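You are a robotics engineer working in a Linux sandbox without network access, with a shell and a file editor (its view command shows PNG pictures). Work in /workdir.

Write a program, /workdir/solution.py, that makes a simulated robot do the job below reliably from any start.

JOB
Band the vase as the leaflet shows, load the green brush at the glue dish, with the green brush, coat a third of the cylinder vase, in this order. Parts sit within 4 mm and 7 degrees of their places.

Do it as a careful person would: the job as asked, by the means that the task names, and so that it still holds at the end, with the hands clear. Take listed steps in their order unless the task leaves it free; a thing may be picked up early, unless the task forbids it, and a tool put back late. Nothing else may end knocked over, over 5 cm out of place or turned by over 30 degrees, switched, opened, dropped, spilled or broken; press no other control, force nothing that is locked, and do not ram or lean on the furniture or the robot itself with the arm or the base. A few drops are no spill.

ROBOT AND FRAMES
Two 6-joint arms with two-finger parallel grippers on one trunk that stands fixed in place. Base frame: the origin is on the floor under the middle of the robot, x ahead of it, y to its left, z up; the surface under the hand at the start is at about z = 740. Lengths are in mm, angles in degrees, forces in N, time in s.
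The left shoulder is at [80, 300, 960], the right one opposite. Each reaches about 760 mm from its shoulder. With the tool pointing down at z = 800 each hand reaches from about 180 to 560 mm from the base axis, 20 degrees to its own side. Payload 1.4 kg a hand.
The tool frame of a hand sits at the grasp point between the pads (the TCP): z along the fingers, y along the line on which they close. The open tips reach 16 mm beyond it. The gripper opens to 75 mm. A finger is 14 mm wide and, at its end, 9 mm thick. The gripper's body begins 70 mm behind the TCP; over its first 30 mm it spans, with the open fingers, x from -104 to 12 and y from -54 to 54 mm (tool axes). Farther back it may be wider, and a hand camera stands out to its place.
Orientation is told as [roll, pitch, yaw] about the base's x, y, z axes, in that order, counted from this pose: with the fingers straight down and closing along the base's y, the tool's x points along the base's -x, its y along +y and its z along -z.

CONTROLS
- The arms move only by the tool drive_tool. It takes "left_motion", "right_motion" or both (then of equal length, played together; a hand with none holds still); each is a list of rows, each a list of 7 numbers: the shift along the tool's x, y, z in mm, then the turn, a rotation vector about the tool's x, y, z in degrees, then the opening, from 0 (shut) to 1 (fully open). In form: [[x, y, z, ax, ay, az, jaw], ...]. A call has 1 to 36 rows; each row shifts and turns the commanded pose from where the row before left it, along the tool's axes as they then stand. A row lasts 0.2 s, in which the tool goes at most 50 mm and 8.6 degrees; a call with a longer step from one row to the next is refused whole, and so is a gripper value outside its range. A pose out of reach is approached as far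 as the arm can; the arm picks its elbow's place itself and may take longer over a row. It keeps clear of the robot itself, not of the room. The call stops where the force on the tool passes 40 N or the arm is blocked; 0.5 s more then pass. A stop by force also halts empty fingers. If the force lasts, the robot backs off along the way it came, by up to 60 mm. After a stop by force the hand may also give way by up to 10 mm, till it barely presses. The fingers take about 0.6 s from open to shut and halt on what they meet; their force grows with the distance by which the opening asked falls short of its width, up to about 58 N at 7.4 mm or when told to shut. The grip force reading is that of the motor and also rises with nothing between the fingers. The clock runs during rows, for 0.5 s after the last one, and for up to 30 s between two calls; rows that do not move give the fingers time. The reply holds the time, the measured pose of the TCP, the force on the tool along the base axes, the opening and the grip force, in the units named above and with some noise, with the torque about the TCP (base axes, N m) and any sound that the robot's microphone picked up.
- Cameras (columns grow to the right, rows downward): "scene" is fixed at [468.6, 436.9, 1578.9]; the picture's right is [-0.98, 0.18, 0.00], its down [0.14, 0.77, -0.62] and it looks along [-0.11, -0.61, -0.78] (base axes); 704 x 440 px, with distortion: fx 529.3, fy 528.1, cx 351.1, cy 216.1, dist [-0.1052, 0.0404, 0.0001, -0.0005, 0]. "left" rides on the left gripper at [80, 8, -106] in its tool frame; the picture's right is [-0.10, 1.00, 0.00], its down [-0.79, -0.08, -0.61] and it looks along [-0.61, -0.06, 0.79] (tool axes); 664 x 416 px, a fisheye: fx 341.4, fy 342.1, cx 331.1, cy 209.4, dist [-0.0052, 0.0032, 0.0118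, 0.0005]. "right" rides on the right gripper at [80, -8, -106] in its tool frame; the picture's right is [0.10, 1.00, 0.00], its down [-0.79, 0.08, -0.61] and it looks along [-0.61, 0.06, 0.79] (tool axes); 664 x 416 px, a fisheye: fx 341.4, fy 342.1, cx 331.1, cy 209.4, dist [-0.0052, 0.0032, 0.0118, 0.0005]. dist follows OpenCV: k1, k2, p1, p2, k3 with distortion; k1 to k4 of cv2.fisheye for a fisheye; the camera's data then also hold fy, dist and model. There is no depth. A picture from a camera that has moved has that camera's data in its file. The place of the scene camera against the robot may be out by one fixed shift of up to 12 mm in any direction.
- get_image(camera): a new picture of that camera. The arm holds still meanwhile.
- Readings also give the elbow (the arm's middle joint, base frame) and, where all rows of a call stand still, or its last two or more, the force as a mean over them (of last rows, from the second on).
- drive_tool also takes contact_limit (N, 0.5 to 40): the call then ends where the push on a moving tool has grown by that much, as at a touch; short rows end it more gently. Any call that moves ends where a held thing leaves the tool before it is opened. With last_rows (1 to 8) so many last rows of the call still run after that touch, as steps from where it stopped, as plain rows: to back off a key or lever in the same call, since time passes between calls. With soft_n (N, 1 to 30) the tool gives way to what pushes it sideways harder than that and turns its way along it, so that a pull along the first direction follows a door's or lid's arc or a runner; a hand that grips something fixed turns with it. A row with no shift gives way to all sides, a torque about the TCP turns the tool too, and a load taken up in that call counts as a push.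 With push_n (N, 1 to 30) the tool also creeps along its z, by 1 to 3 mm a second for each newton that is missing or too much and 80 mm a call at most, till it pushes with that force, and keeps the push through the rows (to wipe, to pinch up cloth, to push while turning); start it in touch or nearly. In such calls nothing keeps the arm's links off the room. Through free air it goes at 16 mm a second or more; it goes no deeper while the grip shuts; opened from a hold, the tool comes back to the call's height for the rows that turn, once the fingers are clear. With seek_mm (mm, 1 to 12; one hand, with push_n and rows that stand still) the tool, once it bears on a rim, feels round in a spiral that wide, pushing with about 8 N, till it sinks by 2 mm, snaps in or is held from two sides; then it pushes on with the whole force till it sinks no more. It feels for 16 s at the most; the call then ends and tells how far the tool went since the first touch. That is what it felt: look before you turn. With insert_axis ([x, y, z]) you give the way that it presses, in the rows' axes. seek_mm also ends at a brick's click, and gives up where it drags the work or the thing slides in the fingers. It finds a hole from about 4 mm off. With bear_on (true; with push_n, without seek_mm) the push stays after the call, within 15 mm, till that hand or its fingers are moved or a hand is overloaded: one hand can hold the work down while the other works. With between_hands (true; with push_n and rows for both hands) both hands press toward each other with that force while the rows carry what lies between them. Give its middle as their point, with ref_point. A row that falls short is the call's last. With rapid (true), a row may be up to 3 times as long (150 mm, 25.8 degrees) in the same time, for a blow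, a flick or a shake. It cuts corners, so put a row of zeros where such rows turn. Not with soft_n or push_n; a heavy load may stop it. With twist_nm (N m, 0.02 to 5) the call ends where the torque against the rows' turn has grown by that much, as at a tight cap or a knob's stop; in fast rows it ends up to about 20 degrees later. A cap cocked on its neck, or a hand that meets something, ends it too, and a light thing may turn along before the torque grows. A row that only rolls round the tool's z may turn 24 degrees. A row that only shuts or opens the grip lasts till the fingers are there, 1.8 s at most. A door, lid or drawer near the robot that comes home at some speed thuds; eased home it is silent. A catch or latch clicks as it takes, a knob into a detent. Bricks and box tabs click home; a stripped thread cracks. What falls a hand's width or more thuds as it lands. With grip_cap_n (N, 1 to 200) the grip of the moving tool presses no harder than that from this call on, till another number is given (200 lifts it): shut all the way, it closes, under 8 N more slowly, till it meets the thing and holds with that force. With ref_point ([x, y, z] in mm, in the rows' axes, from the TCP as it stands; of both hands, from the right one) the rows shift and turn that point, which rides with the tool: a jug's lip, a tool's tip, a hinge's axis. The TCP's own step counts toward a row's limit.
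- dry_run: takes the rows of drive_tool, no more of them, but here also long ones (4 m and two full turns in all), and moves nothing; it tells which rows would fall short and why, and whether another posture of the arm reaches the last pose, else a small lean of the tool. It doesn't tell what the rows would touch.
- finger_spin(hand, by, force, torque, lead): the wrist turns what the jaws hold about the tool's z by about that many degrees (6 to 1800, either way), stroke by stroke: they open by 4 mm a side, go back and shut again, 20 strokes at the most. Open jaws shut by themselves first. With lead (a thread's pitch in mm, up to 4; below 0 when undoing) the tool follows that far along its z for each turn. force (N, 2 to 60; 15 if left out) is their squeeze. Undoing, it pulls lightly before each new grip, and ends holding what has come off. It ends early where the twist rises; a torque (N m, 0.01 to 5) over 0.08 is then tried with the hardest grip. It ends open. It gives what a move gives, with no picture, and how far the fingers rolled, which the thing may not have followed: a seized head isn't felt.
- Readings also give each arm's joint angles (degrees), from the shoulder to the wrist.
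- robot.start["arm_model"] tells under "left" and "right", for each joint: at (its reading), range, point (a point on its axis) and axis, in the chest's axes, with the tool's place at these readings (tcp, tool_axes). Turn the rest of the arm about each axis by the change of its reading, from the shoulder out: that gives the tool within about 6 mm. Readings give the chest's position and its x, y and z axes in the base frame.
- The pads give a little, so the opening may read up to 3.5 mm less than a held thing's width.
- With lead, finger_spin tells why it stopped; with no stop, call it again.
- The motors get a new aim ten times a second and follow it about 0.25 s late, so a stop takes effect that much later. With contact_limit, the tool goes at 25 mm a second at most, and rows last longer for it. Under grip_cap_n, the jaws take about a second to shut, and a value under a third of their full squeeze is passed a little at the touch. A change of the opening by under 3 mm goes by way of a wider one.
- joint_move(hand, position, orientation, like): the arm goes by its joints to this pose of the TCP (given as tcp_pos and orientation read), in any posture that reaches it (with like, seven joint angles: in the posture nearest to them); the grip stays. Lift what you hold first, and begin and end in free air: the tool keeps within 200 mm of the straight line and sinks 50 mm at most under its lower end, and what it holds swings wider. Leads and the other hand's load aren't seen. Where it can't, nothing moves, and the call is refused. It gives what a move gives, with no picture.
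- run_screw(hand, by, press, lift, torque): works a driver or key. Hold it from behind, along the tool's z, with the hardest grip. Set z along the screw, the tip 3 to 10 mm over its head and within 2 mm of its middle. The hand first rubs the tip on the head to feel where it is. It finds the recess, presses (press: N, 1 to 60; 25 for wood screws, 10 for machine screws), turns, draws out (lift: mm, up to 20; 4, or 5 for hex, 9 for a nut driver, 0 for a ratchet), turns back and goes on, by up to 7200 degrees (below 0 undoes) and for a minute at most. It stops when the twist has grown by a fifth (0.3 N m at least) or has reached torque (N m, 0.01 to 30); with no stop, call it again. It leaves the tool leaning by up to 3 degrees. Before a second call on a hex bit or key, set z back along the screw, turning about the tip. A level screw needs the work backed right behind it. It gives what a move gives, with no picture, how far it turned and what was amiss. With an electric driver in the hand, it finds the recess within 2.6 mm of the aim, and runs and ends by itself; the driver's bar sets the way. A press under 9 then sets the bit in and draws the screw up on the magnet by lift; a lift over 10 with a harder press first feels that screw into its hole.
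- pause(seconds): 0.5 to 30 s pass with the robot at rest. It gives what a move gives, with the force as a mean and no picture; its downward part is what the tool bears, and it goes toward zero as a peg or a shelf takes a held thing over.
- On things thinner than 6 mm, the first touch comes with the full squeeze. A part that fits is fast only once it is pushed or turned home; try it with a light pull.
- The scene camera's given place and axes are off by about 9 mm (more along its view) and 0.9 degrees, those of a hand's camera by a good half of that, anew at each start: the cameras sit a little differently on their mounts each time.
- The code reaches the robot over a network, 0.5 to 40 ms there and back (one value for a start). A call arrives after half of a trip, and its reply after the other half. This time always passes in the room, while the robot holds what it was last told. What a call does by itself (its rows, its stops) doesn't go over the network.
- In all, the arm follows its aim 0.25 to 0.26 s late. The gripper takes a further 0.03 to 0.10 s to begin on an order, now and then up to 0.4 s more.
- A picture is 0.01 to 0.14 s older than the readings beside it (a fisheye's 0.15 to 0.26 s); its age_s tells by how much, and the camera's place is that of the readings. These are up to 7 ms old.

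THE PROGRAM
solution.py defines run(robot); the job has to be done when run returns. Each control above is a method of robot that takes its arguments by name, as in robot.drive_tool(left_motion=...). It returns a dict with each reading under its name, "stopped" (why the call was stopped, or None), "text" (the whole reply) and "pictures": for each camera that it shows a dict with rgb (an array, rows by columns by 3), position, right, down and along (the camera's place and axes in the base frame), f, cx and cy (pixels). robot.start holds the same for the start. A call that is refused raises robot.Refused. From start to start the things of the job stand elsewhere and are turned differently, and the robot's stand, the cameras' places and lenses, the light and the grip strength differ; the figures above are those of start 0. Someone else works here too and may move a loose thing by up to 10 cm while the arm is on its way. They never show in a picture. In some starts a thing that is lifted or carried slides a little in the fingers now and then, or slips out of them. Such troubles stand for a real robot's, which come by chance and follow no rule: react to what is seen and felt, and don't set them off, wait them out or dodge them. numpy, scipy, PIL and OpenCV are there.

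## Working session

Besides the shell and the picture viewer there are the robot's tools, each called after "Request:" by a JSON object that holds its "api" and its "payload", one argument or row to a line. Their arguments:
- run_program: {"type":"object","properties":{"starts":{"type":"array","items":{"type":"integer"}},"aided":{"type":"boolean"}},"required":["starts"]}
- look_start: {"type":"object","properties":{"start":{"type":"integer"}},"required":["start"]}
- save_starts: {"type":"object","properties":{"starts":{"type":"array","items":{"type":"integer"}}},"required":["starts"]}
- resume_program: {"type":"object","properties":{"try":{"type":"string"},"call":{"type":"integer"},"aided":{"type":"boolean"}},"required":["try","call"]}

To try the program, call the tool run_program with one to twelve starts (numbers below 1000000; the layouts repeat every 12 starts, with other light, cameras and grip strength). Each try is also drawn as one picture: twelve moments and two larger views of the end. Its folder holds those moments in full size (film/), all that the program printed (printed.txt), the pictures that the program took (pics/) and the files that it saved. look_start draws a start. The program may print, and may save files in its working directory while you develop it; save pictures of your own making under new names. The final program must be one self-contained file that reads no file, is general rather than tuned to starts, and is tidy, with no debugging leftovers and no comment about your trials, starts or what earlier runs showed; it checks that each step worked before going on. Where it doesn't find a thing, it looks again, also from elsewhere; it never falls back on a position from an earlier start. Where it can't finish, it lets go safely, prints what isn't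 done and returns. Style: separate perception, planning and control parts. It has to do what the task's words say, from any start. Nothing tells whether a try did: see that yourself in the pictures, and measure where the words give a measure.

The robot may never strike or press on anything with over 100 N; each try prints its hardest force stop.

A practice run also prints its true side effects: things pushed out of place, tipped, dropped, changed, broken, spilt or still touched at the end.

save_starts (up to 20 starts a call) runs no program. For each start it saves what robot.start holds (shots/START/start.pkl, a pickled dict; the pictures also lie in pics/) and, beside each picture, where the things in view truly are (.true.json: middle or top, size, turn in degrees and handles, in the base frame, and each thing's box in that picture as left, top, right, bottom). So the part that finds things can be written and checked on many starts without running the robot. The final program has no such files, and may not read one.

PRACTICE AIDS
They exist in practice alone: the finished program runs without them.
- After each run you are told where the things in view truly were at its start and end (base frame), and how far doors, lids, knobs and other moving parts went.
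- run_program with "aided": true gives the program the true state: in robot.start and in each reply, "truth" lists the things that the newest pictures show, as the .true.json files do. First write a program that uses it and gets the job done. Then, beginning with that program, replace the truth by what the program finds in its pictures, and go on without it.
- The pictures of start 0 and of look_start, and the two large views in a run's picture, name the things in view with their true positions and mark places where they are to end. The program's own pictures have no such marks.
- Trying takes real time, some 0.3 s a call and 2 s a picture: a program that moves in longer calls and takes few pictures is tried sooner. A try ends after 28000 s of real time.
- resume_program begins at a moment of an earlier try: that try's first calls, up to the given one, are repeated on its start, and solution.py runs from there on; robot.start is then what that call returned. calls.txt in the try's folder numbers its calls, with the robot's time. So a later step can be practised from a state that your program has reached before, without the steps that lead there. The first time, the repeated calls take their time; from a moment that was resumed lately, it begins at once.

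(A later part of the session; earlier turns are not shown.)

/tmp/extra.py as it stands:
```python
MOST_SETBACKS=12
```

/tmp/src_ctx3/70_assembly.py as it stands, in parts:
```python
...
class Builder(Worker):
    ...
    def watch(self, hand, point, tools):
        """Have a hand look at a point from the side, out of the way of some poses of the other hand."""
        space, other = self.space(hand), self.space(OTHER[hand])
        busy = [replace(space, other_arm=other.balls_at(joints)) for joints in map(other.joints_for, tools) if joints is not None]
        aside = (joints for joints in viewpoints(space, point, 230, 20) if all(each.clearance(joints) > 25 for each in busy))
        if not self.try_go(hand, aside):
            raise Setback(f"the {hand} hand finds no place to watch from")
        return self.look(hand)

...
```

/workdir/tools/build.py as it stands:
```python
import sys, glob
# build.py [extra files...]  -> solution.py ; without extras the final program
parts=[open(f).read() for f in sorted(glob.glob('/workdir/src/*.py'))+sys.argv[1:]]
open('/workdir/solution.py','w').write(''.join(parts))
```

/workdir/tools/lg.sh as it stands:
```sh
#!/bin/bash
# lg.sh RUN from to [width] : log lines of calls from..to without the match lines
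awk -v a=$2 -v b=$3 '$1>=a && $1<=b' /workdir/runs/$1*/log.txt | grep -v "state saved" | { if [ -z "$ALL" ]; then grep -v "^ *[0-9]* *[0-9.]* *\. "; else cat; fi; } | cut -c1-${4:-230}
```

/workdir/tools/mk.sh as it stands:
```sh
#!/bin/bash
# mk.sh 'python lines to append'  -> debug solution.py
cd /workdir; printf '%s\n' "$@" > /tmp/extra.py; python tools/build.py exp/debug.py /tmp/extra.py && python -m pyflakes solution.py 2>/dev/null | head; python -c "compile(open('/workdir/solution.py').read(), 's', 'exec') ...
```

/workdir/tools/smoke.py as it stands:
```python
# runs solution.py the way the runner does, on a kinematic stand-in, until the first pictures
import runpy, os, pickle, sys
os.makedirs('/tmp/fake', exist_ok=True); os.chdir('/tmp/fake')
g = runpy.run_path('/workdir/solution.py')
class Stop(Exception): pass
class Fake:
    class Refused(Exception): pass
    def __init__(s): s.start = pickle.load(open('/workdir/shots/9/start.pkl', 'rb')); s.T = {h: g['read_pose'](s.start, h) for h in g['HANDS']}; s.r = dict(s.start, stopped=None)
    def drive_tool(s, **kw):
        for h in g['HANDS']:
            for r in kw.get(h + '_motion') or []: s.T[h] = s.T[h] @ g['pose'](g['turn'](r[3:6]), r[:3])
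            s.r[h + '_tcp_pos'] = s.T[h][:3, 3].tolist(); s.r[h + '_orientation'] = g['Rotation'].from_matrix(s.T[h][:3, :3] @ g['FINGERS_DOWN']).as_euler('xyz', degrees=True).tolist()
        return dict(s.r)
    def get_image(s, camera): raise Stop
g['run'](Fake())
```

```bash
cd /workdir && tools/lg.sh 036_start80 490 560 210 | grep -v "look " | head -70; echo; tools/lg.sh 036_start79 415 440 210 | grep -v "look " | cut -c1-210| head -40
```

```text
 490 1074.3   in_hand (V166) brush <448.4,41.8,894.5 t65.9 y77> <-20.7,0.6,68.9 t78.6 y-178> (1.50 1.00 0.00 1.50 3.00 2.00) = <-20.2,0.5,69.0 t78.5 y-177>
 490 1074.3  examine = -0.03
 490 1074.3  refill Coat -0.03 = False {share:0.21 sweeps:1 harder:0.00 to_do:() unreckoned:() strokes_left:0 dry:-0.82 full:0.09 spent:0.08}
 490 1074.3 PRINT Setback in 'load the brush': the brush has not taken up glue.
 490 1074.3 > recover
 492 1076.3  > back_out left
 492 1076.3  > back_out right
 492 1076.3 > put_away
 492 1076.3  > put_brush_back
 492 1076.3   cross_grasps = (Grasp(right tilt35 [ 28.37  -0.   -10.59] off60 open34) Grasp(right tilt47 [ 25.09   0.   -15.76] off60 open34) Grasp(right tilt24 [21.11  0.   -1.94] off60 open25))
 492 1076.3   > hand_over left (Grasp(right tilt35 [ 28.37  -0.   -10.59] off60 open34) Grasp(right tilt47 [ 25.09   0.   -15.76] off60 open34) Grasp(right tilt24 [21.11  0.   -1.94] off60 open25))
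 492 1076.3    plan_handover = None cpu7.9
 492 1076.3   hand_over = False
 492 1076.3   cross_grasps = (Grasp(right tilt18 [11.27 -0.    6.34] off60 open34) Grasp(right tilt5 [10.4  -0.    8.11] off60 open34) Grasp(right tilt30 [11.61 -0.    4.1 ] off60 open34))
 492 1076.3   > hand_over left (Grasp(right tilt18 [11.27 -0.    6.34] off60 open34) Grasp(right tilt5 [10.4  -0.    8.11] off60 open34) Grasp(right tilt30 [11.61 -0.    4.1 ] off60 open34))
 492 1076.3    plan_handover = (<588.1,91.5,932.6 t62.6 y-34> Grasp(right tilt5 [10.4  -0.    8.11] off60 open34)) cpu9.2
 493 1097.9    go left <527.4,129.9,931.9 t74.6 y107> = None err [-1.01 -0.74 -0.85  0.05  0.03  0.02] q [-18.  16. 132. -42. 101.  17.]
 494 1097.9    in_hand (V167) brush <526.3,129.2,931.1 t74.6 y107> <-20.2,0.5,69.0 t78.5 y-177> (1.50 1.00 0.00 1.50 3.00 2.00) = <-21.4,0.7,68.5 t77.8 y-177>
 494 1097.9    > close_on brush Grasp(right tilt5 [10.4  -0.    8.11] off60 open34) arr(6, 6)
 495 1099.0     grip Arm 34.00 = None 34.50
 496 1103.7     go right <555.5,37.7,963.6 t63.9 y142> = None err [-0.89 -2.54 -5.87 -0.78  0.61  0.13] q [25. 39. 87. -4. 68. 77.]
 497 1103.7     confirm (V168) brush arr(6, 6) = True <591.6,91.7,934.7 t63.7 y-34>
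 498 1105.6     slide right <576.3,56.8,953.3 t63.9 y142> 60 = None err [ 4.01 -0.23 -2.1   0.34 -0.41 -0.35] q [25. 47. 77. -2. 68. 79.]
 499 1105.6     confirm (V169) brush arr(6, 6) = True <589.8,90.9,935.3 t64.0 y-33>
 500 1107.9     slide right <593.5,78.9,939.4 t64.1 y143> 40 True = None err [ 2.9   0.75  3.62  0.01 -0.61 -0.48] q [27. 54. 66.  1. 69. 79.]
 501 1109.4     slide right <593.5,78.9,939.4 t64.1 y143> 20 False = None err [ 1.44 -0.42  1.95  0.14 -0.17  0.  ] q [26. 54. 66.  1. 68. 79.]
 502 1110.7     grip Arm 0 = None 10.20
 503 1111.8    grip Arm 40.00 = None 40.30
 503 1111.8    > withdraw left 85.00
 505 1118.8    go left <275.0,320.0,985.0 t0.0 y180> = None err [ 0.51 -0.77  0.27  0.22  0.03  0.04] q [  5.  -3. 107.  78.  90.   4.]
 506 1118.8    in_hand (V170) brush <594.0,78.3,939.7 t64.1 y142> <11.2,0.0,8.4 t5.1 y-180> (2.50 1.00 2.50 1.50 4.00 1.50) = <11.0,-0.1,1.2 t16.5 y179>
 506 1118.8   hand_over = True
 506 1118.8   > lay_brush (<372.4,4.4,751.3 t6.9 y65> <345.4,17.1,745.4 t0.0 y65> <407.7,-23.1,771.0 t0.0 y-135> <407.7,-23.1,771.0 t0.0 y45> <355.6,-186.8,753.4 t0.0 y-60> <355.6,-186.8,753.4 t0.0 y120> <355.6
 506 1118.8    plan_laying = <345.4,17.1,750.9 t0.0 y65>
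 507 1124.5    go right <349.8,26.3,790.1 t16.5 y-116> = None err [-0.48 -3.69 -2.76 -0.91  0.06 -0.45] q [ 48.  43.  91.  35.  87. -12.]
 508 1124.5    in_hand (V171) brush <349.5,22.4,787.3 t15.6 y-117> <11.0,-0.1,1.2 t16.5 y179> (2.50 1.00 2.50 1.50 4.00 1.50) = <10.0,-1.4,0.7 t17.5 y179>
 509 1127.2    slide right <348.3,26.1,753.5 t17.5 y-116> 30 = None err [-0.42 -2.4   6.39 -1.1   0.76 -0.34] q [ 48.  46.  93.  29.  86. -12.]
 509 1127.2    > release right
 510 1128.3     grip Arm 34.00 = None 34.20
 510 1128.3    > withdraw right 70
 512 1130.8    confirm (V172) brush None = True <342.2,21.1,743.4 t2.2 y64>
 512 1130.8 > take_brush
 512 1130.8  > pick_up_brush
 513 1134.9   go right <275.0,-320.0,985.0 t0.0 y180> = None err [-4.98  3.76  1.01  0.49 -0.04 -0.47] q [ -3.  -1. 106.  80.  90.  -0.]
 515 1138.1   confirm (V173) brush None = True <341.6,17.1,745.0 t6.8 y64>
 515 1138.1   cross_grasps = (Grasp(right tilt19 [11.4   0.    6.74] off60 open34) Grasp(right tilt8 [10.43  0.    8.53] off60 open34) Grasp(right tilt30 [11.82  0.    4.47] off60 open34) Grasp(right tilt19 [22
 515 1138.1   plan_handover = (<381.5,-153.0,908.9 t40.7 y-36> Grasp(left tilt90 [-13.77   0.    61.06] off70 open40)) cpu5.7
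 516 1148.6   go left <275.0,320.0,985.0 t0.0 y180> = None err [-1.79 -0.35  0.79  0.53  0.74 -0.17] q [  5.  -3. 107.  78.  90.   5.]
 516 1148.6   > take brush Grasp(right tilt19 [11.4   0.    6.74] off60 open34)
 516 1148.6    > close_on brush Grasp(right tilt19 [11.4   0.    6.74] off60 open34)
 517 1149.5     grip Arm 34.00 = None 34.20
 518 1153.7     go right <337.3,8.4,812.0 t18.0 y-116> = None err [ 5.59  2.34  1.03  0.59 -0.06  0.34] q [ 47.  36.  97.  33.  84. -14.]
 519 1153.7     confirm (V174) brush None = True <342.6,22.0,742.5 t7.6 y64>
 520 1155.6     slide right <341.8,21.7,783.8 t16.8 y-115> 60 = None err [ 3.16 -0.41 -2.94 -0.28 -0.08 -0.26] q [ 48.  42.  94.  31.  87. -13.]
 521 1155.6     confirm (V175) brush None = True <342.2,20.1,744.2 t7.7 y64>
 523 1158.7     slide right <345.9,28.1,754.1 t17.8 y-116> 40 True = None err [-2.13 -3.76  6.01 -0.6   0.69 -0.25] q [ 49.  45.  95.  28.  86. -12.]
 524 1160.2     slide right <345.9,28.1,754.1 t17.8 y-116> 20 False = None err [-2.18 -3.55  6.12 -0.62  0.65 -0.25] q [ 49.  45.  95.  28.  86. -12.]
 524 1160.2 PRINT Setback in 'take the brush': something holds the right hand back.
 524 1160.2 > recover
 526 1162.0  > back_out left
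 526 1162.0  > back_out right
 527 1165.1 > take_brush
 527 1165.1  > pick_up_brush
 529 1169.6   go right <275.0,-320.0,985.0 t0.0 y180> = None err [-6.48  1.46 -1.77  0.09  0.17 -0.46] q [ -4.  -1. 107.  79.  91.  -0.]
 531 1172.7   confirm (V176) brush None = True <341.5,17.0,745.0 t12.6 y64>
 531 1172.7   cross_grasps = (Grasp(right tilt13 [10.43  0.    8.49] off60 open34) Grasp(right tilt32 [11.8   0.    4.44] off60 open34) Grasp(right tilt13 [22.38  0.    7.45] off60 open34) Grasp(right tilt13 [-
 531 1172.7   plan_handover = (<381.5,-153.0,908.9 t40.7 y-36> Grasp(left tilt90 [-13.77   0.    61.06] off70 open40)) cpu4.6
 532 1182.3   go left <275.0,320.0,985.0 t0.0 y180> = None err [-0.83  3.09  0.2   0.25  0.47 -0.25] q [  6.  -3. 107.  78.  90.   6.]
 532 1182.3   > take brush Grasp(right tilt13 [10.43  0.    8.49] off60 open34)
 532 1182.3    > close_on brush Grasp(right tilt13 [10.43  0.    8.49] off60 open34)

 415  942.1  go left <237.2,-119.1,1023.2 t44.7 y-175> = None err [-0.15  0.54 -0.4   0.33  0.05  0.05] q [-76.  30.  61.  76.  47. -75.]
 416  942.1  confirm (V127) vase [4.  4.  3.  0.5 0.5 0. ] = True <442.6,-160.2,799.2 t1.2 y0>
 416  942.1  in_hand (V127) brush <237.0,-118.5,1022.8 t44.7 y-175> <-17.3,0.1,58.0 t87.0 y-180> (1.50 1.00 0.00 1.50 3.00 2.00) = <-16.1,0.1,58.2 t87.4 y-180>
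 417  945.3  slide left (<280.4,-127.8,1001.7 t45.4 y-173> <288.5,-140.1,1002.0 t45.4 y-173>) 40 = None err [-0.07  2.54 -0.96  0.74 -0.08 -0.03] q [-70.  36.  57.  68.  48. -68.]
 417  945.3  PRESS 114.00 -36 30 120.00 sunk 1.77 z 119.43 az 114.67
 418  948.4  slide left (<287.3,-144.4,925.3 t45.4 y-173>) 40 = None err [-0.85  7.5  -1.33  2.   -0.2   0.55] q [-71.  37.  73.  53.  48. -70.]
 418  948.4  PRESS 114.00 -36 30 42.00 sunk -2.40 z 42.73 az 114.63
 419  951.0  slide left (<278.9,-128.4,923.7 t45.4 y-173> <235.4,-121.0,946.2 t45.4 y-173>) 70 = None err [ 0.82  0.61 -0.53  0.17 -0.08  0.01] q [-77.  29.  81.  57.  47. -76.]
 419  951.0 > examine
 420  955.6  go left <464.8,117.3,891.7 t63.6 y130> = None err [-1.29 -0.35 -2.03 -0.05  0.64  0.28] q [-24.  13. 138. -32.  92.  10.]
 421  955.6  in_hand (V128) brush <463.5,117.0,889.7 t63.1 y131> <-16.1,0.1,58.2 t87.4 y-180> (1.50 1.00 0.00 1.50 3.00 2.00) = <-15.9,0.1,58.2 t87.8 y-179>
 423  960.0  in_hand (V129) brush <463.6,117.0,889.8 t63.1 y131> <-15.9,0.1,58.2 t87.8 y-179> (3.00 0.30 5.00 0.30 4.00 1.00) = <-16.3,0.5,58.4 t88.1 y179>
 423  960.0  RAW [136.09 141.26 146.41] [211. 203. 190.]
 423  960.0  bristle_tint = 0.07
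 424  965.3  go right <275.0,-320.0,985.0 t0.0 y180> = None err [ 0.48  1.72 -0.75  0.41  0.12 -0.15] q [ -4.  -3. 108.  75.  89.  -1.]
 425  965.3  in_hand (V130) brush <463.7,117.0,889.9 t63.1 y131> <-16.3,0.5,58.4 t88.1 y179> (1.50 1.00 0.00 1.50 3.00 2.00) = <-16.3,-0.1,58.4 t87.9 y-179>
 425  965.3 examine = 0.07
 425  965.3 reckon Coat 0.07 = None {share:0.40 sweeps:2 harder:0.00 to_do:(138.00 150.00 162.00 174.00 186.00 198.00 210.00 222.00) unreckoned:() strokes_left:0 dry:-0.80 full:0.09 spent:0.07}
 425  965.3 > put_brush_back
 425  965.3  cross_grasps = (Grasp(right tilt18 [-7.9   0.   12.05] off60 open34) Grasp(right tilt5 [-9.57  0.    9.37] off60 open34) Grasp(right tilt5 [-21.52   0.    10.42] off60 open34))
 425  965.3  > hand_over left (Grasp(right tilt18 [-7.9   0.   12.05] off60 open34) Grasp(right tilt5 [-9.57  0.    9.37] off60 open34) Grasp(right tilt5 [-21.52   0.    10.42] off60 open34))
 425  965.3   plan_handover = (<612.7,71.7,822.0 t41.7 y-44> Grasp(right tilt5 [-21.52   0.    10.42] off60 open34)) cpu10.3
 426  980.5   go left <569.0,112.5,831.8 t69.1 y-164> = None err [ 1.68 -0.26 -1.98  0.34  0.16  0.22] q [ -6.  49. 101. -29. 133. -25.]
 427  980.5   in_hand (V131) brush <570.7,112.3,829.8 t68.8 y-164> <-16.3,-0.1,58.4 t87.9 y-179> (1.50 1.00 0.00 1.50 3.00 2.00) = <-16.3,-0.2,58.4 t88.4 y-179>
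 427  980.5   > close_on brush Grasp(right tilt5 [-21.52   0.    10.42] off60 open34) arr(6, 6)
 428  981.5    grip Arm 34.00 = None 34.30
 429  987.2    go right <606.7,12.1,862.5 t47.2 y-40> = None err [ 2.21  0.25  0.92  0.15 -0.   -0.15] q [ 28.  51.  73.  13.  64. -93.]
 430  987.2    confirm (V132) brush arr(6, 6) = True <616.7,75.6,817.1 t44.0 y-43>
 431  989.1    slide right <618.8,33.6,841.3 t47.4 y-39> 60 = None err [ 1.4   0.6   2.89  0.37 -0.61 -0.07] q [ 29.  58.  65.  14.  64. -92.]
 432  989.1    confirm (V133) brush arr(6, 6) = True <616.6,71.4,820.2 t43.3 y-44>
 433  991.3    slide right <629.0,51.2,822.5 t46.6 y-40> 40 True = None err [ 2.29 -0.51  1.61  0.32 -0.27 -0.13] q [ 30.  64.  56.  16.  66. -91.]
 434  992.7    slide right <629.0,51.2,822.5 t46.6 y-40> 20 False = None err [-2.1  -2.86 -6.18 -0.31  0.75 -0.23] q [ 30.  64.  57.  16.  67. -91.]
 434  992.7 PRINT Setback in 'put the brush back': something holds the right hand back.
 434  992.7 > recover
 436  994.5  > back_out left
 437  998.1  > back_out right
 438 1001.1 > put_brush_back
 438 1001.1  cross_grasps = (Grasp(right tilt18 [-7.9   0.   12.05] off60 open34) Grasp(right tilt5 [-9.57  0.    9.37] off60 open34) Grasp(right tilt5 [-21.52   0.    10.42] off60 open34))
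 438 1001.1  > hand_over left (Grasp(right tilt18 [-7.9   0.   12.05] off60 open34) Grasp(right tilt5 [-9.57  0.    9.37] off60 open34) Grasp(right tilt5 [-21.52   0.    10.42] off60 open34))
 438 1001.1   plan_handover = (<600.4,159.7,863.3 t56.6 y-49> Grasp(right tilt5 [-21.52   0.    10.42] off60 open34)) cpu9.3
```

```bash
cd /workdir && ALL=1 tools/lg.sh 036_start82 36 66 200 | grep -v "look " | head -90; echo; tools/lg.sh 036_start82 126 136 250 | grep -v "look " | head -30
```

```text
  36   89.4    confirm (V12) vase None = True <662.1,111.3,742.7 t0.4 y0>
  37   92.6    slide left <660.3,112.0,826.4 t45.4 y160> 40 True = None err [-2.29 -0.83 -0.83 -0.4   0.1   0.03] q [-16.  60.  59.  17.  92.   0.]
  38   93.9    slide left <660.3,112.0,826.4 t45.4 y160> 20 False = None err [ 0.78 -1.42  3.14 -0.31 -0.12  0.02] q [-16.  61.  57.  18.  92.   1.]
  39   95.5    grip Arm 0 = None 49.20
  40   97.6   slide left <660.8,110.6,864.4 t45.6 y160> = None err [ 2.34 -0.73  4.26 -0.31 -0.76  0.01] q [-16.  58.  53.  23.  92.   1.]
  41   97.6    . (V13) vase M(<664.1,109.5,780.0 t1.1 y0> s0.69 n47)
  41   97.6    . (V13) vase M(<664.2,109.5,769.2 t1.0 y0> s0.65 n38)
  41   97.6    . (V13) vase M(<666.9,108.8,789.6 t4.4 y0> s0.53 n54)
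  41   97.6    . (V13) vase M(<664.5,109.3,764.3 t1.2 y0> s0.55 n44)
  41   97.6    . (V13) vase M(<665.0,109.2,756.4 t1.5 y0> s0.54 n41)
  41   97.6    . (V13) vase M(<664.8,109.2,748.0 t1.2 y0> s0.53 n42)
  41   97.6    . (V13) vase M(<665.0,109.2,740.2 t1.2 y0> s0.51 n44)
  41   97.6    . (V13) vase M(<665.1,109.1,728.7 t1.1 y0> s0.55 n43)
  41   97.6    . (V13) vase M(<665.3,109.0,724.6 t1.3 y0> s0.50 n45)
  41   97.6    . (V13) vase M(<682.5,105.4,781.2 t16.3 y0> s0.37 n58)
  41   97.6    . (V13) vase M(<664.7,109.3,779.9 t2.0 y0> s0.68 n47)
  41   97.6    . (V13) vase M(<663.8,109.6,780.0 t0.7 y0> s0.69 n47)
  41   97.6    . (V13) vase M(<634.2,116.2,784.7 t20.6 y1> s0.34 n33)
  41   97.6   in_hand (V13) vase <663.2,109.9,868.7 t46.4 y160> <61.3,0.0,61.4 t45.2 y153> (2.50 1.00 2.50 1.50 4.00 1.50) = <63.5,0.3,61.9 t45.2 y153>
  41   97.6   slip_between = [2.23 0.19]
  42  101.5  go left <448.1,-57.0,943.6 t44.6 y140> = None err [ 0.26 -3.44  6.79 -0.53 -0.33 -0.1 ] q [-42.  28.  85.  22.  89.  -4.]
  43  101.5   . (V14) vase M(<447.3,-60.5,863.1 t0.5 y-20> s0.59 n47)
  43  101.5   . (V14) vase M(<447.1,-60.4,851.1 t0.5 y-20> s0.67 n39)
  43  101.5   . (V14) vase M(<447.5,-60.5,873.1 t0.3 y-20> s0.50 n52)
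  43  101.5   . (V14) vase M(<447.5,-60.7,850.6 t0.4 y-20> s0.66 n39)
  43  101.5   . (V14) vase M(<448.0,-61.5,834.4 t0.9 y-20> s0.73 n42)
  43  101.5   . (V14) vase M(<447.8,-61.2,834.3 t0.7 y-20> s0.74 n42)
  43  101.5   . (V14) vase M(<447.2,-60.7,827.3 t0.4 y-20> s0.70 n40)
  43  101.5   . (V14) vase M(<447.2,-61.0,817.5 t0.5 y-20> s0.59 n46)
  43  101.5   . (V14) vase M(<447.3,-61.1,805.5 t0.4 y-20> s0.59 n45)
  43  101.5   . (V14) vase M(<467.2,-73.4,864.1 t16.6 y-20> s0.29 n57)
  43  101.5   . (V14) vase M(<447.7,-60.9,862.5 t0.8 y-20> s0.57 n47)
  43  101.5   . (V14) vase M(<447.1,-60.2,861.8 t0.7 y-20> s0.57 n47)
  43  101.5   . (V14) vase M(<417.4,-41.2,873.5 t25.1 y-19> s0.34 n37)
  43  101.5   . (V14) vase M(<447.4,-60.9,827.4 t0.4 y-20> s0.70 n40)
  43  101.5   . (V14) vase M(<447.4,-61.0,842.3 t0.6 y-20> s0.54 n45)
  43  101.5   . (V14) vase M(<447.2,-60.9,817.6 t0.5 y-20> s0.58 n46)
  43  101.5   . (V14) vase M(<447.5,-61.4,812.5 t0.6 y-20> s0.58 n46)
  43  101.5   . (V14) vase M(<447.6,-61.3,805.4 t0.5 y-20> s0.49 n56)
  43  101.5   . (V14) vase M(<448.9,-62.8,794.6 t1.5 y-20> s0.47 n57)
  43  101.5   . (V14) vase M(<447.2,-61.1,788.2 t0.4 y-20> s0.43 n66)
  43  101.5   . (V14) vase M(<444.2,-59.1,775.3 t1.8 y-20> s0.41 n63)
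  43  101.5   . (V14) vase M(<476.9,-80.0,837.5 t18.7 y-19> s0.34 n82)
  43  101.5   . (V14) vase M(<448.5,-61.9,834.6 t1.4 y-20> s0.72 n42)
  43  101.5   . (V14) vase M(<447.3,-60.8,834.2 t0.4 y-20> s0.75 n41)
  43  101.5   . (V14) vase M(<421.7,-44.3,837.5 t16.0 y-20> s0.32 n38)
  43  101.5  in_hand (V14) vase <448.4,-60.5,950.4 t45.2 y140> <63.5,0.3,61.9 t45.2 y153> (2.50 1.00 2.50 1.50 4.00 1.50) = <82.4,0.4,81.8 t44.7 y153> cpu1.6
  43  101.5  slip_between = [27.46  0.56]
  43  101.5 PRINT Setback in 'seat the vase': the vase has shifted in the fingers.
  43  101.5 > recover
  45  105.1  > back_out left
  45  105.1  > back_out right
  45  105.1 > put_away
  45  105.1 > seat vase
  46  107.6  go left <448.5,-57.6,971.1 t44.2 y120> = None err [ 2.09  1.01  2.11 -0.12 -0.44  0.57] q [-38.  30.  77.  32. 105.  14.]
  47  107.6   . (V15) vase M(<449.6,-55.8,852.1 t0.3 y-40> s0.65 n42)
  47  107.6   . (V15) vase M(<449.2,-55.0,844.3 t0.5 y-40> s0.62 n44)
  47  107.6   . (V15) vase M(<449.4,-55.3,860.3 t0.3 y-40> s0.52 n41)
  47  107.6   . (V15) vase M(<449.1,-54.8,832.7 t0.6 y-40> s0.58 n44)
  47  107.6   . (V15) vase M(<449.2,-55.2,832.5 t0.3 y-40> s0.58 n44)
  47  107.6   . (V15) vase M(<449.1,-54.7,820.5 t0.5 y-40> s0.47 n53)
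  47  107.6   . (V15) vase M(<449.1,-55.3,811.2 t0.3 y-40> s0.41 n65)
  47  107.6   . (V15) vase M(<448.6,-54.0,802.6 t0.9 y-40> s0.33 n65)
  47  107.6   . (V15) vase M(<448.3,-54.0,797.3 t0.9 y-40> s0.36 n63)
  47  107.6   . (V15) vase M(<478.4,-92.7,854.9 t21.8 y-38> s0.30 n91)
  47  107.6   . (V15) vase M(<450.0,-56.5,852.4 t0.9 y-40> s0.64 n42)
  47  107.6   . (V15) vase M(<449.0,-54.7,851.7 t0.8 y-40> s0.68 n41)
  47  107.6   . (V15) vase M(<421.9,-19.8,860.8 t21.8 y-38> s0.21 n37)
  47  107.6  in_hand (V15) vase <450.6,-56.5,973.2 t44.5 y121> <82.4,0.4,81.8 t44.7 y153> (2.50 1.00 2.50 1.50 4.00 1.50) = <85.7,0.4,85.5 t44.3 y153>
  47  107.6  slip_between = [4.98 0.38]
  47  107.6  > watch right [446.   -56.13 811.02] (<448.2,-57.8,918.1 t43.8 y120> <421.3,-9.4,975.8 t43.8 y120>)
  49  113.1  watch = V16
  49  113.1  confirm (V16) pedestal None = True <442.9,-53.9,750.0 t0.9 y-30>
  49  113.1  > insert left
  49  113.1   > line_up left [0. 0. 0.]
  51  113.1     . (V17) vase M(<449.7,-55.7,852.3 t0.2 y-40> s0.67 n42)
  51  113.1     . (V17) pedestal M(<442.9,-53.9,750.0 t0.9 y-30> s0.00 n0)
  51  113.1     . (V18) vase M(<446.5,-53.5,853.1 t0.3 y-40> s0.10 n75)
  51  113.1     . (V18) pedestal M(<442.9,-55.1,747.7 t1.2 y-30> s0.57 n90)
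  51  113.1    measure {left:V17 right:V18} <450.8,-56.6,973.5 t44.6 y121> 4.00 = None
  51  113.1 PRINT Setback in 'seat the vase': the vase and its seat are not both to be seen.
  51  113.1 > recover
  53  115.7  > back_out left
  53  115.7  > back_out right
  53  115.7 > put_away
  53  115.7 > seat vase
  54  120.3  go right <275.0,-320.0,985.0 t0.0 y180> = None err [ 0.66  2.98 -3.78  1.36  0.06  0.03] q [ -3.  -6. 110.  70.  90.  -5.]
  55  123.1  go left <441.1,-54.8,979.1 t45.1 y160> = None err [-0.51  0.41 -2.69  0.42  0.33 -0.81] q [-46.  28.  79.  33.  72. -20.]
  56  123.1   . (V19) vase M(<438.6,-52.5,853.5 t1.0 y-1> s0.69 n40)
  56  123.1   . (V19) vase M(<438.5,-52.3,846.3 t1.1 y-1> s0.65 n45)

 127  250.2    nudge right [444.29 -55.72 952.12] [-0.1  -1.92  0.  ] 0.48 = None
 129  250.2    measure {left:V49 right:V50} <445.5,-56.0,969.3 t25.0 y-150> 2.00 = ([-0.4  -0.43 -5.99] [-0.12  0.63 -0.13])
 129  250.2   line_up = ([444.33 -56.95 950.27] 5.99)
 130  253.7   lower right [444.33 -56.95 950.27] 17.99 = 23.78
 130  253.7  insert = 17.79
 131  255.2   SHORT time_s: 255.2 | right hand out of reach, approached as far as the arm can: row 5 (row 5: the arm would meet the other arm; short by 6.0 mm and 0.0 degrees) | right joints allow a turn about the tool's z of: [110.0, 0.0]
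 132  256.0 PRINT Setback in 'seat the wide band': the right arm stopped: it cannot go there.
 132  256.0 > recover
 134  257.8  > back_out left
 134  257.8  > back_out right
 135  261.0 > put_away
 135  261.0 > seat wide band
 136  264.6  go left <275.0,320.0,985.0 t0.0 y180> = None err [ 2.99  1.35  2.15  0.31 -0.49 -0.12] q [  5.  -0. 105.  78.  89.   3.]
```

```bash
cd /workdir && sed -i 's/all(each.clearance(joints) > 25 for each in busy)/all(each.clearance(joints) > 32 for each in busy)/' src/70_assembly.py && tools/mk.sh "MOST_SETBACKS=4" && (for s in 2 13 38; do OMP_NUM_THREADS=1 python tools/dry_moved.py $s $((s+1)); done > /tmp/o1.txt 2>&1) & sleep 3; cd /workdir; (for s in 43 41; do OMP_NUM_THREADS=1 python tools/dry_moved.py $s $((s+1)); done > /tmp/o2.txt 2>&1); wait; cat /tmp/o1.txt /tmp/o2.txt | cut -c1-900
```

```text
2 2 lipped band->[ 498. -156.] b[61. 16.] OK  sb0 calls172 cpu66 | take pede r t35 o75 d1 | set | take vase l t35 o75 d2 | watch d276 | take wide r t35 o75 d1 | watch d276 | take lipp r t35 o75 d1 | watch d276 | hand None 7s | hand [ 47. -18.  88.] 4s | take brus r t31 o34 d12 | hand [ 47. -18.  88.] 4s | show [-150.   70.  110.] 4s | sweep 22 | hand None 3s | hand None 3s | hand [-40. -73. 175.] 3s | lay 0 dz-1 sl0
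13 2 brush->[485. -87.] b[-8.  4.] BAD sb4 calls0 cpu1 | Setback in 'stand the pedestal within reach': no hand can move the pedestal to a better place. | Setback in 'stand the pedestal within reach': no hand can move the pedestal to a better place. | Setback in 'stand the pedestal within reach': no hand can move the pedestal to a better place. | Setback in 'stand the pedestal within reach': no hand can move the pedestal to a better place. | Not done: stand the pedestal within reach; seat the vase; seat the wide band; seat the lipped band; take the brush; see how the brush sits in the fingers; load the brush; coat a third of the vase; check the banded vase.
38 5 brush->[201. -82.] b[ 120. -125.] BAD sb4 calls60 cpu52 | take pede r t35 o75 d1 | set | take vase r t25 o75 d0 | watch d276 | take wide r t25 o36 d12 | set | take wide l t35 o75 d1 | watch d276 | take lipp r t35 o75 d1 | watch d276 | Setback in 'take the brush': no hand can take the brush. | Setback in 'take the brush': no hand can take the brush. | Setback in 'take the brush': no hand can take the brush. | Setback in 'take the brush': no hand can take the brush. | Not done: take the brush; see how the brush sits in the fingers; load the brush; coat a third of the vase; check the banded vase.
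43 10 wide band->[400. -49.] b[53. -7.] BAD sb4 calls0 cpu1 | Setback in 'stand the pedestal within reach': no hand can move the pedestal to a better place. | Setback in 'stand the pedestal within reach': no hand can move the pedestal to a better place. | Setback in 'stand the pedestal within reach': no hand can move the pedestal to a better place. | Setback in 'stand the pedestal within reach': no hand can move the pedestal to a better place. | Not done: stand the pedestal within reach; seat the vase; seat the wide band; seat the lipped band; take the brush; see how the brush sits in the fingers; load the brush; coat a third of the vase; check the banded vase.
41 8 brush->[324. -57.] b[  73. -116.] BAD sb4 calls52 cpu20 | take pede l t35 o75 d1 | set | take vase r t25 o75 d0 | watch d276 | take wide r t25 o75 d1 | watch d333 | take lipp r t25 o75 d1 | watch d276 | Setback in 'take the brush': no hand can take the brush. | Setback in 'take the brush': no hand can take the brush. | Setback in 'take the brush': no hand can take the brush. | Setback in 'take the brush': no hand can take the brush. | Not done: take the brush; see how the brush sits in the fingers; load the brush; coat a third of the vase; check the banded vase.
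```

```bash
cd /workdir && tools/mk.sh "MOST_SETBACKS=14" && python tools/smoke.py 2>&1 | tail -3; tail -3 solution.py; grep -n "clearance(joints) > 32" src/*.py
```

```text
Stop

sim time 0.0 calls 2 pics 0 cpu 2
    finally:
        if job: save(job); log('END', job.scene.places); _print('sim time', R.t, 'calls', R.count, 'pics', len(SHOTS), 'cpu', round(time.process_time()))
MOST_SETBACKS=14
src/70_assembly.py:143:        aside = (joints for joints in viewpoints(space, point, 230, 20) if all(each.clearance(joints) > 32 for each in busy))
```

Request:
{"api": "run_program", "payload": {
  "starts": [84,85,86,87,88,89,90,91,92,93,94,95],
  "aided": true
}}

```text
start 84: the program ran to its end; ended at 1483 s after 645 calls; force stops 0; side effects: none; picture: runs/038_start84/film.png
truly, at the start (base frame, mm): glass pedestal middle [410.0, -245.0, 780.0], turned 48.0 degrees; cylinder vase middle [534.0, -84.0, 820.0], turned -95.0 degrees; wide rhinestone band middle [208.0, -277.0, 757.0], turned -142.0 degrees; lipped rhinestone band middle [310.0, -334.0, 756.0], turned -101.0 degrees; green brush middle [331.0, -97.0, 771.0], turned -130.0 degrees; glue dish middle [621.0, 40.0, 753.0], turned -3.0 degrees; vase leaflet middle [526.0, -386.0, 873.0], turned -132.0 degrees; vase project board middle [385.0, -158.0, 756.0], turned -130.0 degrees
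truly, at the end (base frame, mm): glass pedestal middle [411.0, -246.0, 780.0], turned 48.0 degrees; cylinder vase middle [411.0, -246.0, 870.0], turned -117.0 degrees; wide rhinestone band middle [412.0, -246.0, 822.0], turned -12.0 degrees; lipped rhinestone band middle [411.0, -246.0, 938.0], turned -34.0 degrees; green brush middle [333.0, -96.0, 771.0], turned -129.0 degrees; glue dish middle [631.0, 35.0, 753.0], turned -3.0 degrees; vase leaflet middle [526.0, -386.0, 873.0], turned -132.0 degrees; vase project board middle [385.0, -158.0, 756.0], turned -130.0 degrees
Setback in 'take the brush': the brush is not where it was.
Setback in 'see that the brush has taken up glue': the brush has not taken up glue.
Setback in 'coat a third of the vase': the left hand cannot reach that far.
Setback in 'coat a third of the vase': the vase is not where it was.
The vase is banded and coated, and the brush is back.
By the glue that has left the bristles, about 37% of the vase is coated.
sim time 1483.2 calls 645 pics 177 cpu 283

start 85: the program ran to its end; ended at 1260 s after 552 calls; force stops 0; side effects: none; picture: runs/038_start85/film.png
truly, at the start (base frame, mm): glass pedestal middle [453.0, -74.0, 780.0], turned -140.0 degrees; cylinder vase middle [612.0, -80.0, 809.0], turned 90.0 degrees; wide rhinestone band middle [240.0, -146.0, 758.0], turned 24.0 degrees; lipped rhinestone band middle [406.0, -231.0, 753.0], turned 117.0 degrees; green brush middle [362.0, 16.0, 771.0], turned -135.0 degrees; glue dish middle [709.0, 131.0, 753.0], turned 20.0 degrees; vase project board middle [410.0, -49.0, 756.0], turned -135.0 degrees; vase leaflet middle [630.0, -213.0, 873.0], turned -135.0 degrees
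truly, at the end (base frame, mm): glass pedestal middle [453.0, -74.0, 780.0], turned -140.0 degrees; cylinder vase middle [454.0, -74.0, 870.0], turned -176.0 degrees; wide rhinestone band middle [454.0, -74.0, 822.0], turned 117.0 degrees; lipped rhinestone band middle [454.0, -75.0, 938.0], turned -163.0 degrees; green brush middle [361.0, 12.0, 771.0], turned -135.0 degrees; glue dish middle [714.0, 129.0, 753.0], turned 20.0 degrees; vase project board middle [410.0, -50.0, 756.0], turned -135.0 degrees; vase leaflet middle [630.0, -213.0, 873.0], turned -135.0 degrees
Setback in 'seat the wide band': the left arm stopped: it cannot go there.
Setback in 'take the brush': there is no clear way for the right hand.
Setback in 'see that the brush has taken up glue': the brush has not taken up glue.
The vase is banded and coated, and the brush is back.
By the glue that has left the bristles, about 40% of the vase is coated.
sim time 1259.7 calls 552 pics 161 cpu 248

start 86: the program ran to its end; ended at 2185 s after 832 calls; force stops 0; side effects: none; picture: runs/038_start86/film.png
truly, at the start (base frame, mm): glass pedestal middle [579.0, -48.0, 780.0], turned 80.0 degrees; cylinder vase middle [571.0, 90.0, 820.0], turned 145.0 degrees; wide rhinestone band middle [411.0, -247.0, 758.0], turned 159.0 degrees; lipped rhinestone band middle [513.0, -210.0, 756.0], turned -154.0 degrees; green brush middle [400.0, -85.0, 771.0], turned -89.0 degrees; glue dish middle [482.0, 258.0, 753.0], turned -109.0 degrees; vase project board middle [480.0, -96.0, 756.0], turned -89.0 degrees
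truly, at the end (base frame, mm): glass pedestal middle [526.0, -76.0, 780.0], turned 77.0 degrees; cylinder vase middle [544.0, -63.0, 874.0], turned 115.0 degrees; wide rhinestone band middle [530.0, -72.0, 829.0], turned 153.0 degrees; lipped rhinestone band middle [564.0, -50.0, 937.0], turned -160.0 degrees; green brush middle [401.0, -95.0, 770.0], turned -89.0 degrees; glue dish middle [498.0, 256.0, 753.0], turned -108.0 degrees; vase project board middle [480.0, -97.0, 756.0], turned -89.0 degrees
Setback in 'see that the brush has taken up glue': the brush has not taken up glue.
Setback in 'take the brush': the brush has slipped out of the fingers.
Setback in 'take the brush': the brush is not where it was.
Setback in 'take the brush': the brush is not where it was.
Setback in 'take the brush': the brush is not where it was.
Setback in 'take the brush': something holds the left hand back.
Setback in 'take the brush': the brush is not where it was.
Setback in 'free the hands': the brush is not where it was.
Setback in 'coat a third of the vase': the vase is not where it was.
Setback in 'find the things': the wide band and the lipped band cannot be found.
Setback in 'find the things': the wide band and the lipped band cannot be found.
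Setback in 'free the hands': the brush is not where it was.
Setback in 'find the things': the wide band and the lipped band cannot be found.
Setback in 'find the things': the wide band and the lipped band cannot be found.
Not done: find the things; seat the vase; seat the wide band; seat the lipped band; take the brush; see how the brush sits in the fingers; coat a third of the vase; check the banded vase.
By the glue that has left the bristles, about 34% of the vase is coated.
sim time 2184.5 calls 832 pics 264 cpu 794

start 87: the program ran to its end; ended at 1035 s after 470 calls; force stops 0; side effects: none; picture: runs/038_start87/film.png
truly, at the start (base frame, mm): glass pedestal middle [457.0, 54.0, 780.0], turned -54.0 degrees; cylinder vase middle [552.0, -112.0, 820.0], turned 50.0 degrees; wide rhinestone band middle [276.0, -191.0, 758.0], turned -135.0 degrees; lipped rhinestone band middle [344.0, -322.0, 754.0], turned 37.0 degrees; green brush middle [277.0, -37.0, 746.0], turned -132.0 degrees; glue dish middle [641.0, 76.0, 753.0], turned 177.0 degrees; vase project board middle [410.0, -120.0, 756.0], turned -135.0 degrees; vase leaflet middle [653.0, -225.0, 873.0], turned -132.0 degrees
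truly, at the end (base frame, mm): glass pedestal middle [458.0, 54.0, 780.0], turned -54.0 degrees; cylinder vase middle [459.0, 55.0, 870.0], turned 61.0 degrees; wide rhinestone band middle [459.0, 55.0, 822.0], turned -77.0 degrees; lipped rhinestone band middle [459.0, 54.0, 938.0], turned 157.0 degrees; green brush middle [280.0, -32.0, 746.0], turned -132.0 degrees; glue dish middle [643.0, 74.0, 753.0], turned 177.0 degrees; vase project board middle [410.0, -120.0, 756.0], turned -135.0 degrees; vase leaflet middle [653.0, -225.0, 873.0], turned -132.0 degrees
The vase is banded and coated, and the brush is back.
By the glue that has left the bristles, about 44% of the vase is coated.
sim time 1034.8 calls 470 pics 136 cpu 174

start 88: the program ran to its end; ended at 2202 s after 619 calls; force stops 0; side effects: dressed brush on the floor; picture: runs/038_start88/film.png
truly, at the start (base frame, mm): glass pedestal middle [416.0, -247.0, 780.0], turned 151.0 degrees; cylinder vase middle [511.0, -137.0, 820.0], turned -149.0 degrees; wide rhinestone band middle [208.0, -256.0, 758.0], turned -100.0 degrees; lipped rhinestone band middle [217.0, -397.0, 748.0], turned 138.0 degrees; green brush middle [287.0, -67.0, 750.0], turned -120.0 degrees; glue dish middle [620.0, 40.0, 753.0], turned 159.0 degrees; vase leaflet middle [594.0, -318.0, 873.0], turned -135.0 degrees; vase project board middle [375.0, -156.0, 756.0], turned -135.0 degrees
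truly, at the end (base frame, mm): glass pedestal middle [416.0, -247.0, 780.0], turned 151.0 degrees; cylinder vase middle [415.0, -248.0, 870.0], turned -161.0 degrees; wide rhinestone band middle [415.0, -248.0, 822.0], turned -51.0 degrees; lipped rhinestone band middle [416.0, -248.0, 938.0], turned -15.0 degrees; glue dish middle [620.0, 40.0, 753.0], turned 159.0 degrees; vase project board middle [375.0, -156.0, 756.0], turned -135.0 degrees; vase leaflet middle [594.0, -318.0, 873.0], turned -135.0 degrees
Setback in 'take the brush': the brush had to be laid down to be taken in another way.
Setback in 'take the brush': the brush is not where it was.
Setback in 'coat a third of the vase': the vase is not where it was.
Setback in 'find the things': the wide band cannot be found.
Setback in 'find the things': the left arm stopped: stopped in row 12 (left hand): the held thing left the tool; the commanded pose is now the measured one.
Setback in 'find the things': the wide band and the brush cannot be found.
Setback in 'find the things': the wide band and the brush cannot be found.
Setback in 'find the things': the wide band and the brush cannot be found.
Setback in 'find the things': the wide band and the brush cannot be found.
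Setback in 'find the things': the wide band and the brush cannot be found.
Setback in 'find the things': the wide band and the brush cannot be found.
Setback in 'find the things': the wide band and the brush cannot be found.
Setback in 'find the things': the wide band and the brush cannot be found.
Setback in 'find the things': the wide band and the brush cannot be found.
Not done: find the things; seat the wide band; take the brush; see how the brush sits in the fingers; coat a third of the vase; check the banded vase.
By the glue that has left the bristles, about 0% of the vase is coated.
sim time 2201.6 calls 619 pics 242 cpu 1531

start 89: the program ran to its end; ended at 1079 s after 474 calls; force stops 0; side effects: none; picture: runs/038_start89/film.png
truly, at the start (base frame, mm): glass pedestal middle [437.0, 123.0, 780.0], turned -2.0 degrees; cylinder vase middle [550.0, -48.0, 820.0], turned 145.0 degrees; wide rhinestone band middle [200.0, -149.0, 758.0], turned 99.0 degrees; lipped rhinestone band middle [341.0, -277.0, 756.0], turned -115.0 degrees; green brush middle [242.0, -8.0, 746.0], turned 47.0 degrees; glue dish middle [693.0, 92.0, 753.0], turned -19.0 degrees; vase project board middle [375.0, -85.0, 756.0], turned -135.0 degrees; vase leaflet middle [584.0, -256.0, 873.0], turned -137.0 degrees
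truly, at the end (base frame, mm): glass pedestal middle [429.0, -94.0, 780.0], turned -22.0 degrees; cylinder vase middle [429.0, -95.0, 870.0], turned 132.0 degrees; wide rhinestone band middle [429.0, -95.0, 822.0], turned -45.0 degrees; lipped rhinestone band middle [429.0, -95.0, 938.0], turned -53.0 degrees; green brush middle [245.0, -6.0, 746.0], turned 47.0 degrees; glue dish middle [695.0, 91.0, 753.0], turned -19.0 degrees; vase project board middle [375.0, -85.0, 756.0], turned -135.0 degrees; vase leaflet middle [584.0, -256.0, 873.0], turned -137.0 degrees
The vase is banded and coated, and the brush is back.
By the glue that has left the bristles, about 40% of the vase is coated.
sim time 1078.8 calls 474 pics 145 cpu 227

start 90: the program ran to its end; ended at 813 s after 364 calls; force stops 0; side effects: none; picture: runs/038_start90/film.png
truly, at the start (base frame, mm): glass pedestal middle [498.0, -143.0, 780.0], turned 44.0 degrees; cylinder vase middle [679.0, -11.0, 820.0], turned -92.0 degrees; wide rhinestone band middle [320.0, -114.0, 758.0], turned 10.0 degrees; lipped rhinestone band middle [395.0, -222.0, 756.0], turned 24.0 degrees; green brush middle [449.0, 10.0, 771.0], turned -141.0 degrees; glue dish middle [718.0, 174.0, 753.0], turned 173.0 degrees; vase project board middle [490.0, -59.0, 756.0], turned -141.0 degrees; vase leaflet middle [701.0, -213.0, 873.0], turned -134.0 degrees
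truly, at the end (base frame, mm): glass pedestal middle [498.0, -144.0, 780.0], turned 44.0 degrees; cylinder vase middle [499.0, -143.0, 870.0], turned -98.0 degrees; wide rhinestone band middle [499.0, -144.0, 822.0], turned -20.0 degrees; lipped rhinestone band middle [498.0, -144.0, 938.0], turned 40.0 degrees; green brush middle [454.0, 13.0, 771.0], turned -141.0 degrees; glue dish middle [718.0, 173.0, 753.0], turned 173.0 degrees; vase project board middle [490.0, -59.0, 756.0], turned -141.0 degrees
Setback in 'coat a third of the vase': the vase is not where it was.
The vase is banded and coated, and the brush is back.
By the glue that has left the bristles, about 37% of the vase is coated.
sim time 812.5 calls 364 pics 122 cpu 170

start 91: the program ran to its end; ended at 936 s after 422 calls; force stops 0; side effects: none; picture: runs/038_start91/film.png
truly, at the start (base frame, mm): glass pedestal middle [437.0, -150.0, 780.0], turned -127.0 degrees; cylinder vase middle [508.0, 60.0, 820.0], turned 118.0 degrees; wide rhinestone band middle [311.0, -85.0, 758.0], turned -135.0 degrees; lipped rhinestone band middle [346.0, -225.0, 753.0], turned -23.0 degrees; green brush middle [330.0, 69.0, 746.0], turned -138.0 degrees; glue dish middle [626.0, 211.0, 753.0], turned 42.0 degrees; vase leaflet middle [628.0, -203.0, 873.0], turned -135.0 degrees; vase project board middle [445.0, -14.0, 756.0], turned -135.0 degrees; teal ribbon spool middle [354.0, -714.0, 754.0], turned -135.0 degrees
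truly, at the end (base frame, mm): glass pedestal middle [437.0, -151.0, 780.0], turned -127.0 degrees; cylinder vase middle [438.0, -151.0, 870.0], turned 81.0 degrees; wide rhinestone band middle [438.0, -151.0, 822.0], turned -178.0 degrees; lipped rhinestone band middle [439.0, -151.0, 938.0], turned -71.0 degrees; green brush middle [332.0, 70.0, 746.0], turned -137.0 degrees; glue dish middle [626.0, 211.0, 753.0], turned 42.0 degrees; vase leaflet middle [628.0, -203.0, 873.0], turned -135.0 degrees; vase project board middle [446.0, -14.0, 756.0], turned -135.0 degrees
The vase is banded and coated, and the brush is back.
By the glue that has left the bristles, about 38% of the vase is coated.
sim time 935.8 calls 422 pics 126 cpu 166

start 92: the program ran to its end; ended at 1173 s after 505 calls; force stops 0; side effects: none; picture: runs/038_start92/film.png
truly, at the start (base frame, mm): glass pedestal middle [498.0, 154.0, 778.0], turned -48.0 degrees; cylinder vase middle [503.0, 11.0, 820.0], turned -46.0 degrees; wide rhinestone band middle [311.0, -156.0, 758.0], turned -135.0 degrees; lipped rhinestone band middle [363.0, -284.0, 756.0], turned -50.0 degrees; green brush middle [362.0, 7.0, 750.0], turned 65.0 degrees; glue dish middle [759.0, 116.0, 753.0], turned -101.0 degrees; vase project board middle [445.0, -85.0, 756.0], turned -135.0 degrees; vase leaflet middle [653.0, -240.0, 873.0], turned -133.0 degrees
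truly, at the end (base frame, mm): glass pedestal middle [472.0, -124.0, 780.0], turned -88.0 degrees; cylinder vase middle [472.0, -123.0, 870.0], turned -78.0 degrees; wide rhinestone band middle [472.0, -123.0, 822.0], turned -137.0 degrees; lipped rhinestone band middle [472.0, -124.0, 938.0], turned -90.0 degrees; green brush middle [362.0, 6.0, 750.0], turned 64.0 degrees; glue dish middle [759.0, 116.0, 753.0], turned -101.0 degrees; vase project board middle [445.0, -85.0, 756.0], turned -135.0 degrees; vase leaflet middle [653.0, -240.0, 873.0], turned -133.0 degrees
Setback in 'seat the wide band': the wide band is not where it was.
Setback in 'coat a third of the vase': the vase is not where it was.
Setback in 'coat a third of the vase': the vase is not where it was.
Setback in 'coat a third of the vase': the vase is not where it was.
The vase is banded and coated, and the brush is back.
By the glue that has left the bristles, about 40% of the vase is coated.
sim time 1173.3 calls 505 pics 151 cpu 244

start 93: the program ran to its end; ended at 782 s after 357 calls; force stops 0; side effects: none; picture: runs/038_start93/film.png
truly, at the start (base frame, mm): glass pedestal middle [512.0, -98.0, 780.0], turned 177.0 degrees; cylinder vase middle [573.0, 2.0, 820.0], turned -138.0 degrees; wide rhinestone band middle [317.0, -116.0, 758.0], turned -41.0 degrees; lipped rhinestone band middle [392.0, -202.0, 756.0], turned -46.0 degrees; green brush middle [449.0, 5.0, 771.0], turned -138.0 degrees; glue dish middle [734.0, 169.0, 753.0], turned -82.0 degrees; vase project board middle [493.0, -62.0, 756.0], turned -138.0 degrees; vase leaflet middle [688.0, -264.0, 873.0], turned -145.0 degrees
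truly, at the end (base frame, mm): glass pedestal middle [512.0, -98.0, 780.0], turned 177.0 degrees; cylinder vase middle [513.0, -98.0, 870.0], turned -154.0 degrees; wide rhinestone band middle [513.0, -98.0, 822.0], turned -70.0 degrees; lipped rhinestone band middle [512.0, -98.0, 938.0], turned -68.0 degrees; green brush middle [450.0, 6.0, 771.0], turned -138.0 degrees; glue dish middle [735.0, 169.0, 753.0], turned -82.0 degrees; vase project board middle [494.0, -62.0, 756.0], turned -138.0 degrees; vase leaflet middle [688.0, -264.0, 873.0], turned -145.0 degrees
Setback in 'take the brush': the left hand cannot reach that far.
The vase is banded and coated, and the brush is back.
By the glue that has left the bristles, about 38% of the vase is coated.
sim time 782.1 calls 357 pics 116 cpu 167

start 94: the program ran to its end; ended at 1156 s after 505 calls; force stops 0; side effects: none; picture: runs/038_start94/film.png
truly, at the start (base frame, mm): glass pedestal middle [551.0, 182.0, 779.0], turned -49.0 degrees; cylinder vase middle [661.0, 121.0, 812.0], turned -134.0 degrees; wide rhinestone band middle [327.0, -69.0, 758.0], turned -139.0 degrees; lipped rhinestone band middle [424.0, -141.0, 756.0], turned 132.0 degrees; green brush middle [434.0, 39.0, 754.0], turned 155.0 degrees; glue dish middle [659.0, 305.0, 753.0], turned 20.0 degrees; vase project board middle [445.0, -14.0, 756.0], turned -135.0 degrees; vase leaflet middle [683.0, -128.0, 873.0], turned -134.0 degrees; teal ribbon spool middle [354.0, -714.0, 754.0], turned -135.0 degrees
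truly, at the end (base frame, mm): glass pedestal middle [450.0, -49.0, 780.0], turned -79.0 degrees; cylinder vase middle [450.0, -48.0, 870.0], turned -168.0 degrees; wide rhinestone band middle [450.0, -48.0, 822.0], turned -138.0 degrees; lipped rhinestone band middle [450.0, -49.0, 938.0], turned 94.0 degrees; green brush middle [433.0, 29.0, 753.0], turned 155.0 degrees; glue dish middle [660.0, 305.0, 753.0], turned 20.0 degrees; vase project board middle [446.0, -14.0, 756.0], turned -135.0 degrees
Setback in 'seat the wide band': the wide band is not where it was.
Setback in 'coat a third of the vase': the vase is not where it was.
The vase is banded and coated, and the brush is back.
By the glue that has left the bristles, about 43% of the vase is coated.
sim time 1155.8 calls 505 pics 148 cpu 215

start 95: the program ran to its end; ended at 982 s after 447 calls; force stops 0; side effects: none; picture: runs/038_start95/film.png
truly, at the start (base frame, mm): glass pedestal middle [499.0, 25.0, 780.0], turned 136.0 degrees; cylinder vase middle [669.0, -38.0, 812.0], turned -32.0 degrees; wide rhinestone band middle [271.0, -45.0, 758.0], turned -56.0 degrees; lipped rhinestone band middle [366.0, -216.0, 754.0], turned 57.0 degrees; green brush middle [346.0, -29.0, 754.0], turned -45.0 degrees; glue dish middle [649.0, 181.0, 753.0], turned 42.0 degrees; vase leaflet middle [665.0, -177.0, 873.0], turned -135.0 degrees; vase project board middle [445.0, -14.0, 756.0], turned -135.0 degrees; teal ribbon spool middle [354.0, -714.0, 754.0], turned -135.0 degrees
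truly, at the end (base frame, mm): glass pedestal middle [499.0, 24.0, 780.0], turned 136.0 degrees; cylinder vase middle [500.0, 24.0, 870.0], turned 13.0 degrees; wide rhinestone band middle [499.0, 24.0, 822.0], turned -47.0 degrees; lipped rhinestone band middle [500.0, 24.0, 938.0], turned 19.0 degrees; green brush middle [342.0, -31.0, 754.0], turned -45.0 degrees; glue dish middle [650.0, 181.0, 753.0], turned 42.0 degrees; vase project board middle [446.0, -14.0, 756.0], turned -135.0 degrees; vase leaflet middle [665.0, -177.0, 873.0], turned -135.0 degrees
Setback in 'seat the wide band': the left arm stopped: stopped in row 10 (left hand): the held thing left the tool; the commanded pose is now the measured one.
Setback in 'seat the wide band': the right arm stopped: stopped in row 9 (right hand): the held thing left the tool; the commanded pose is now the measured one.
The vase is banded and coated, and the brush is back.
By the glue that has left the bristles, about 38% of the vase is coated.
sim time 981.5 calls 447 pics 133 cpu 220
```

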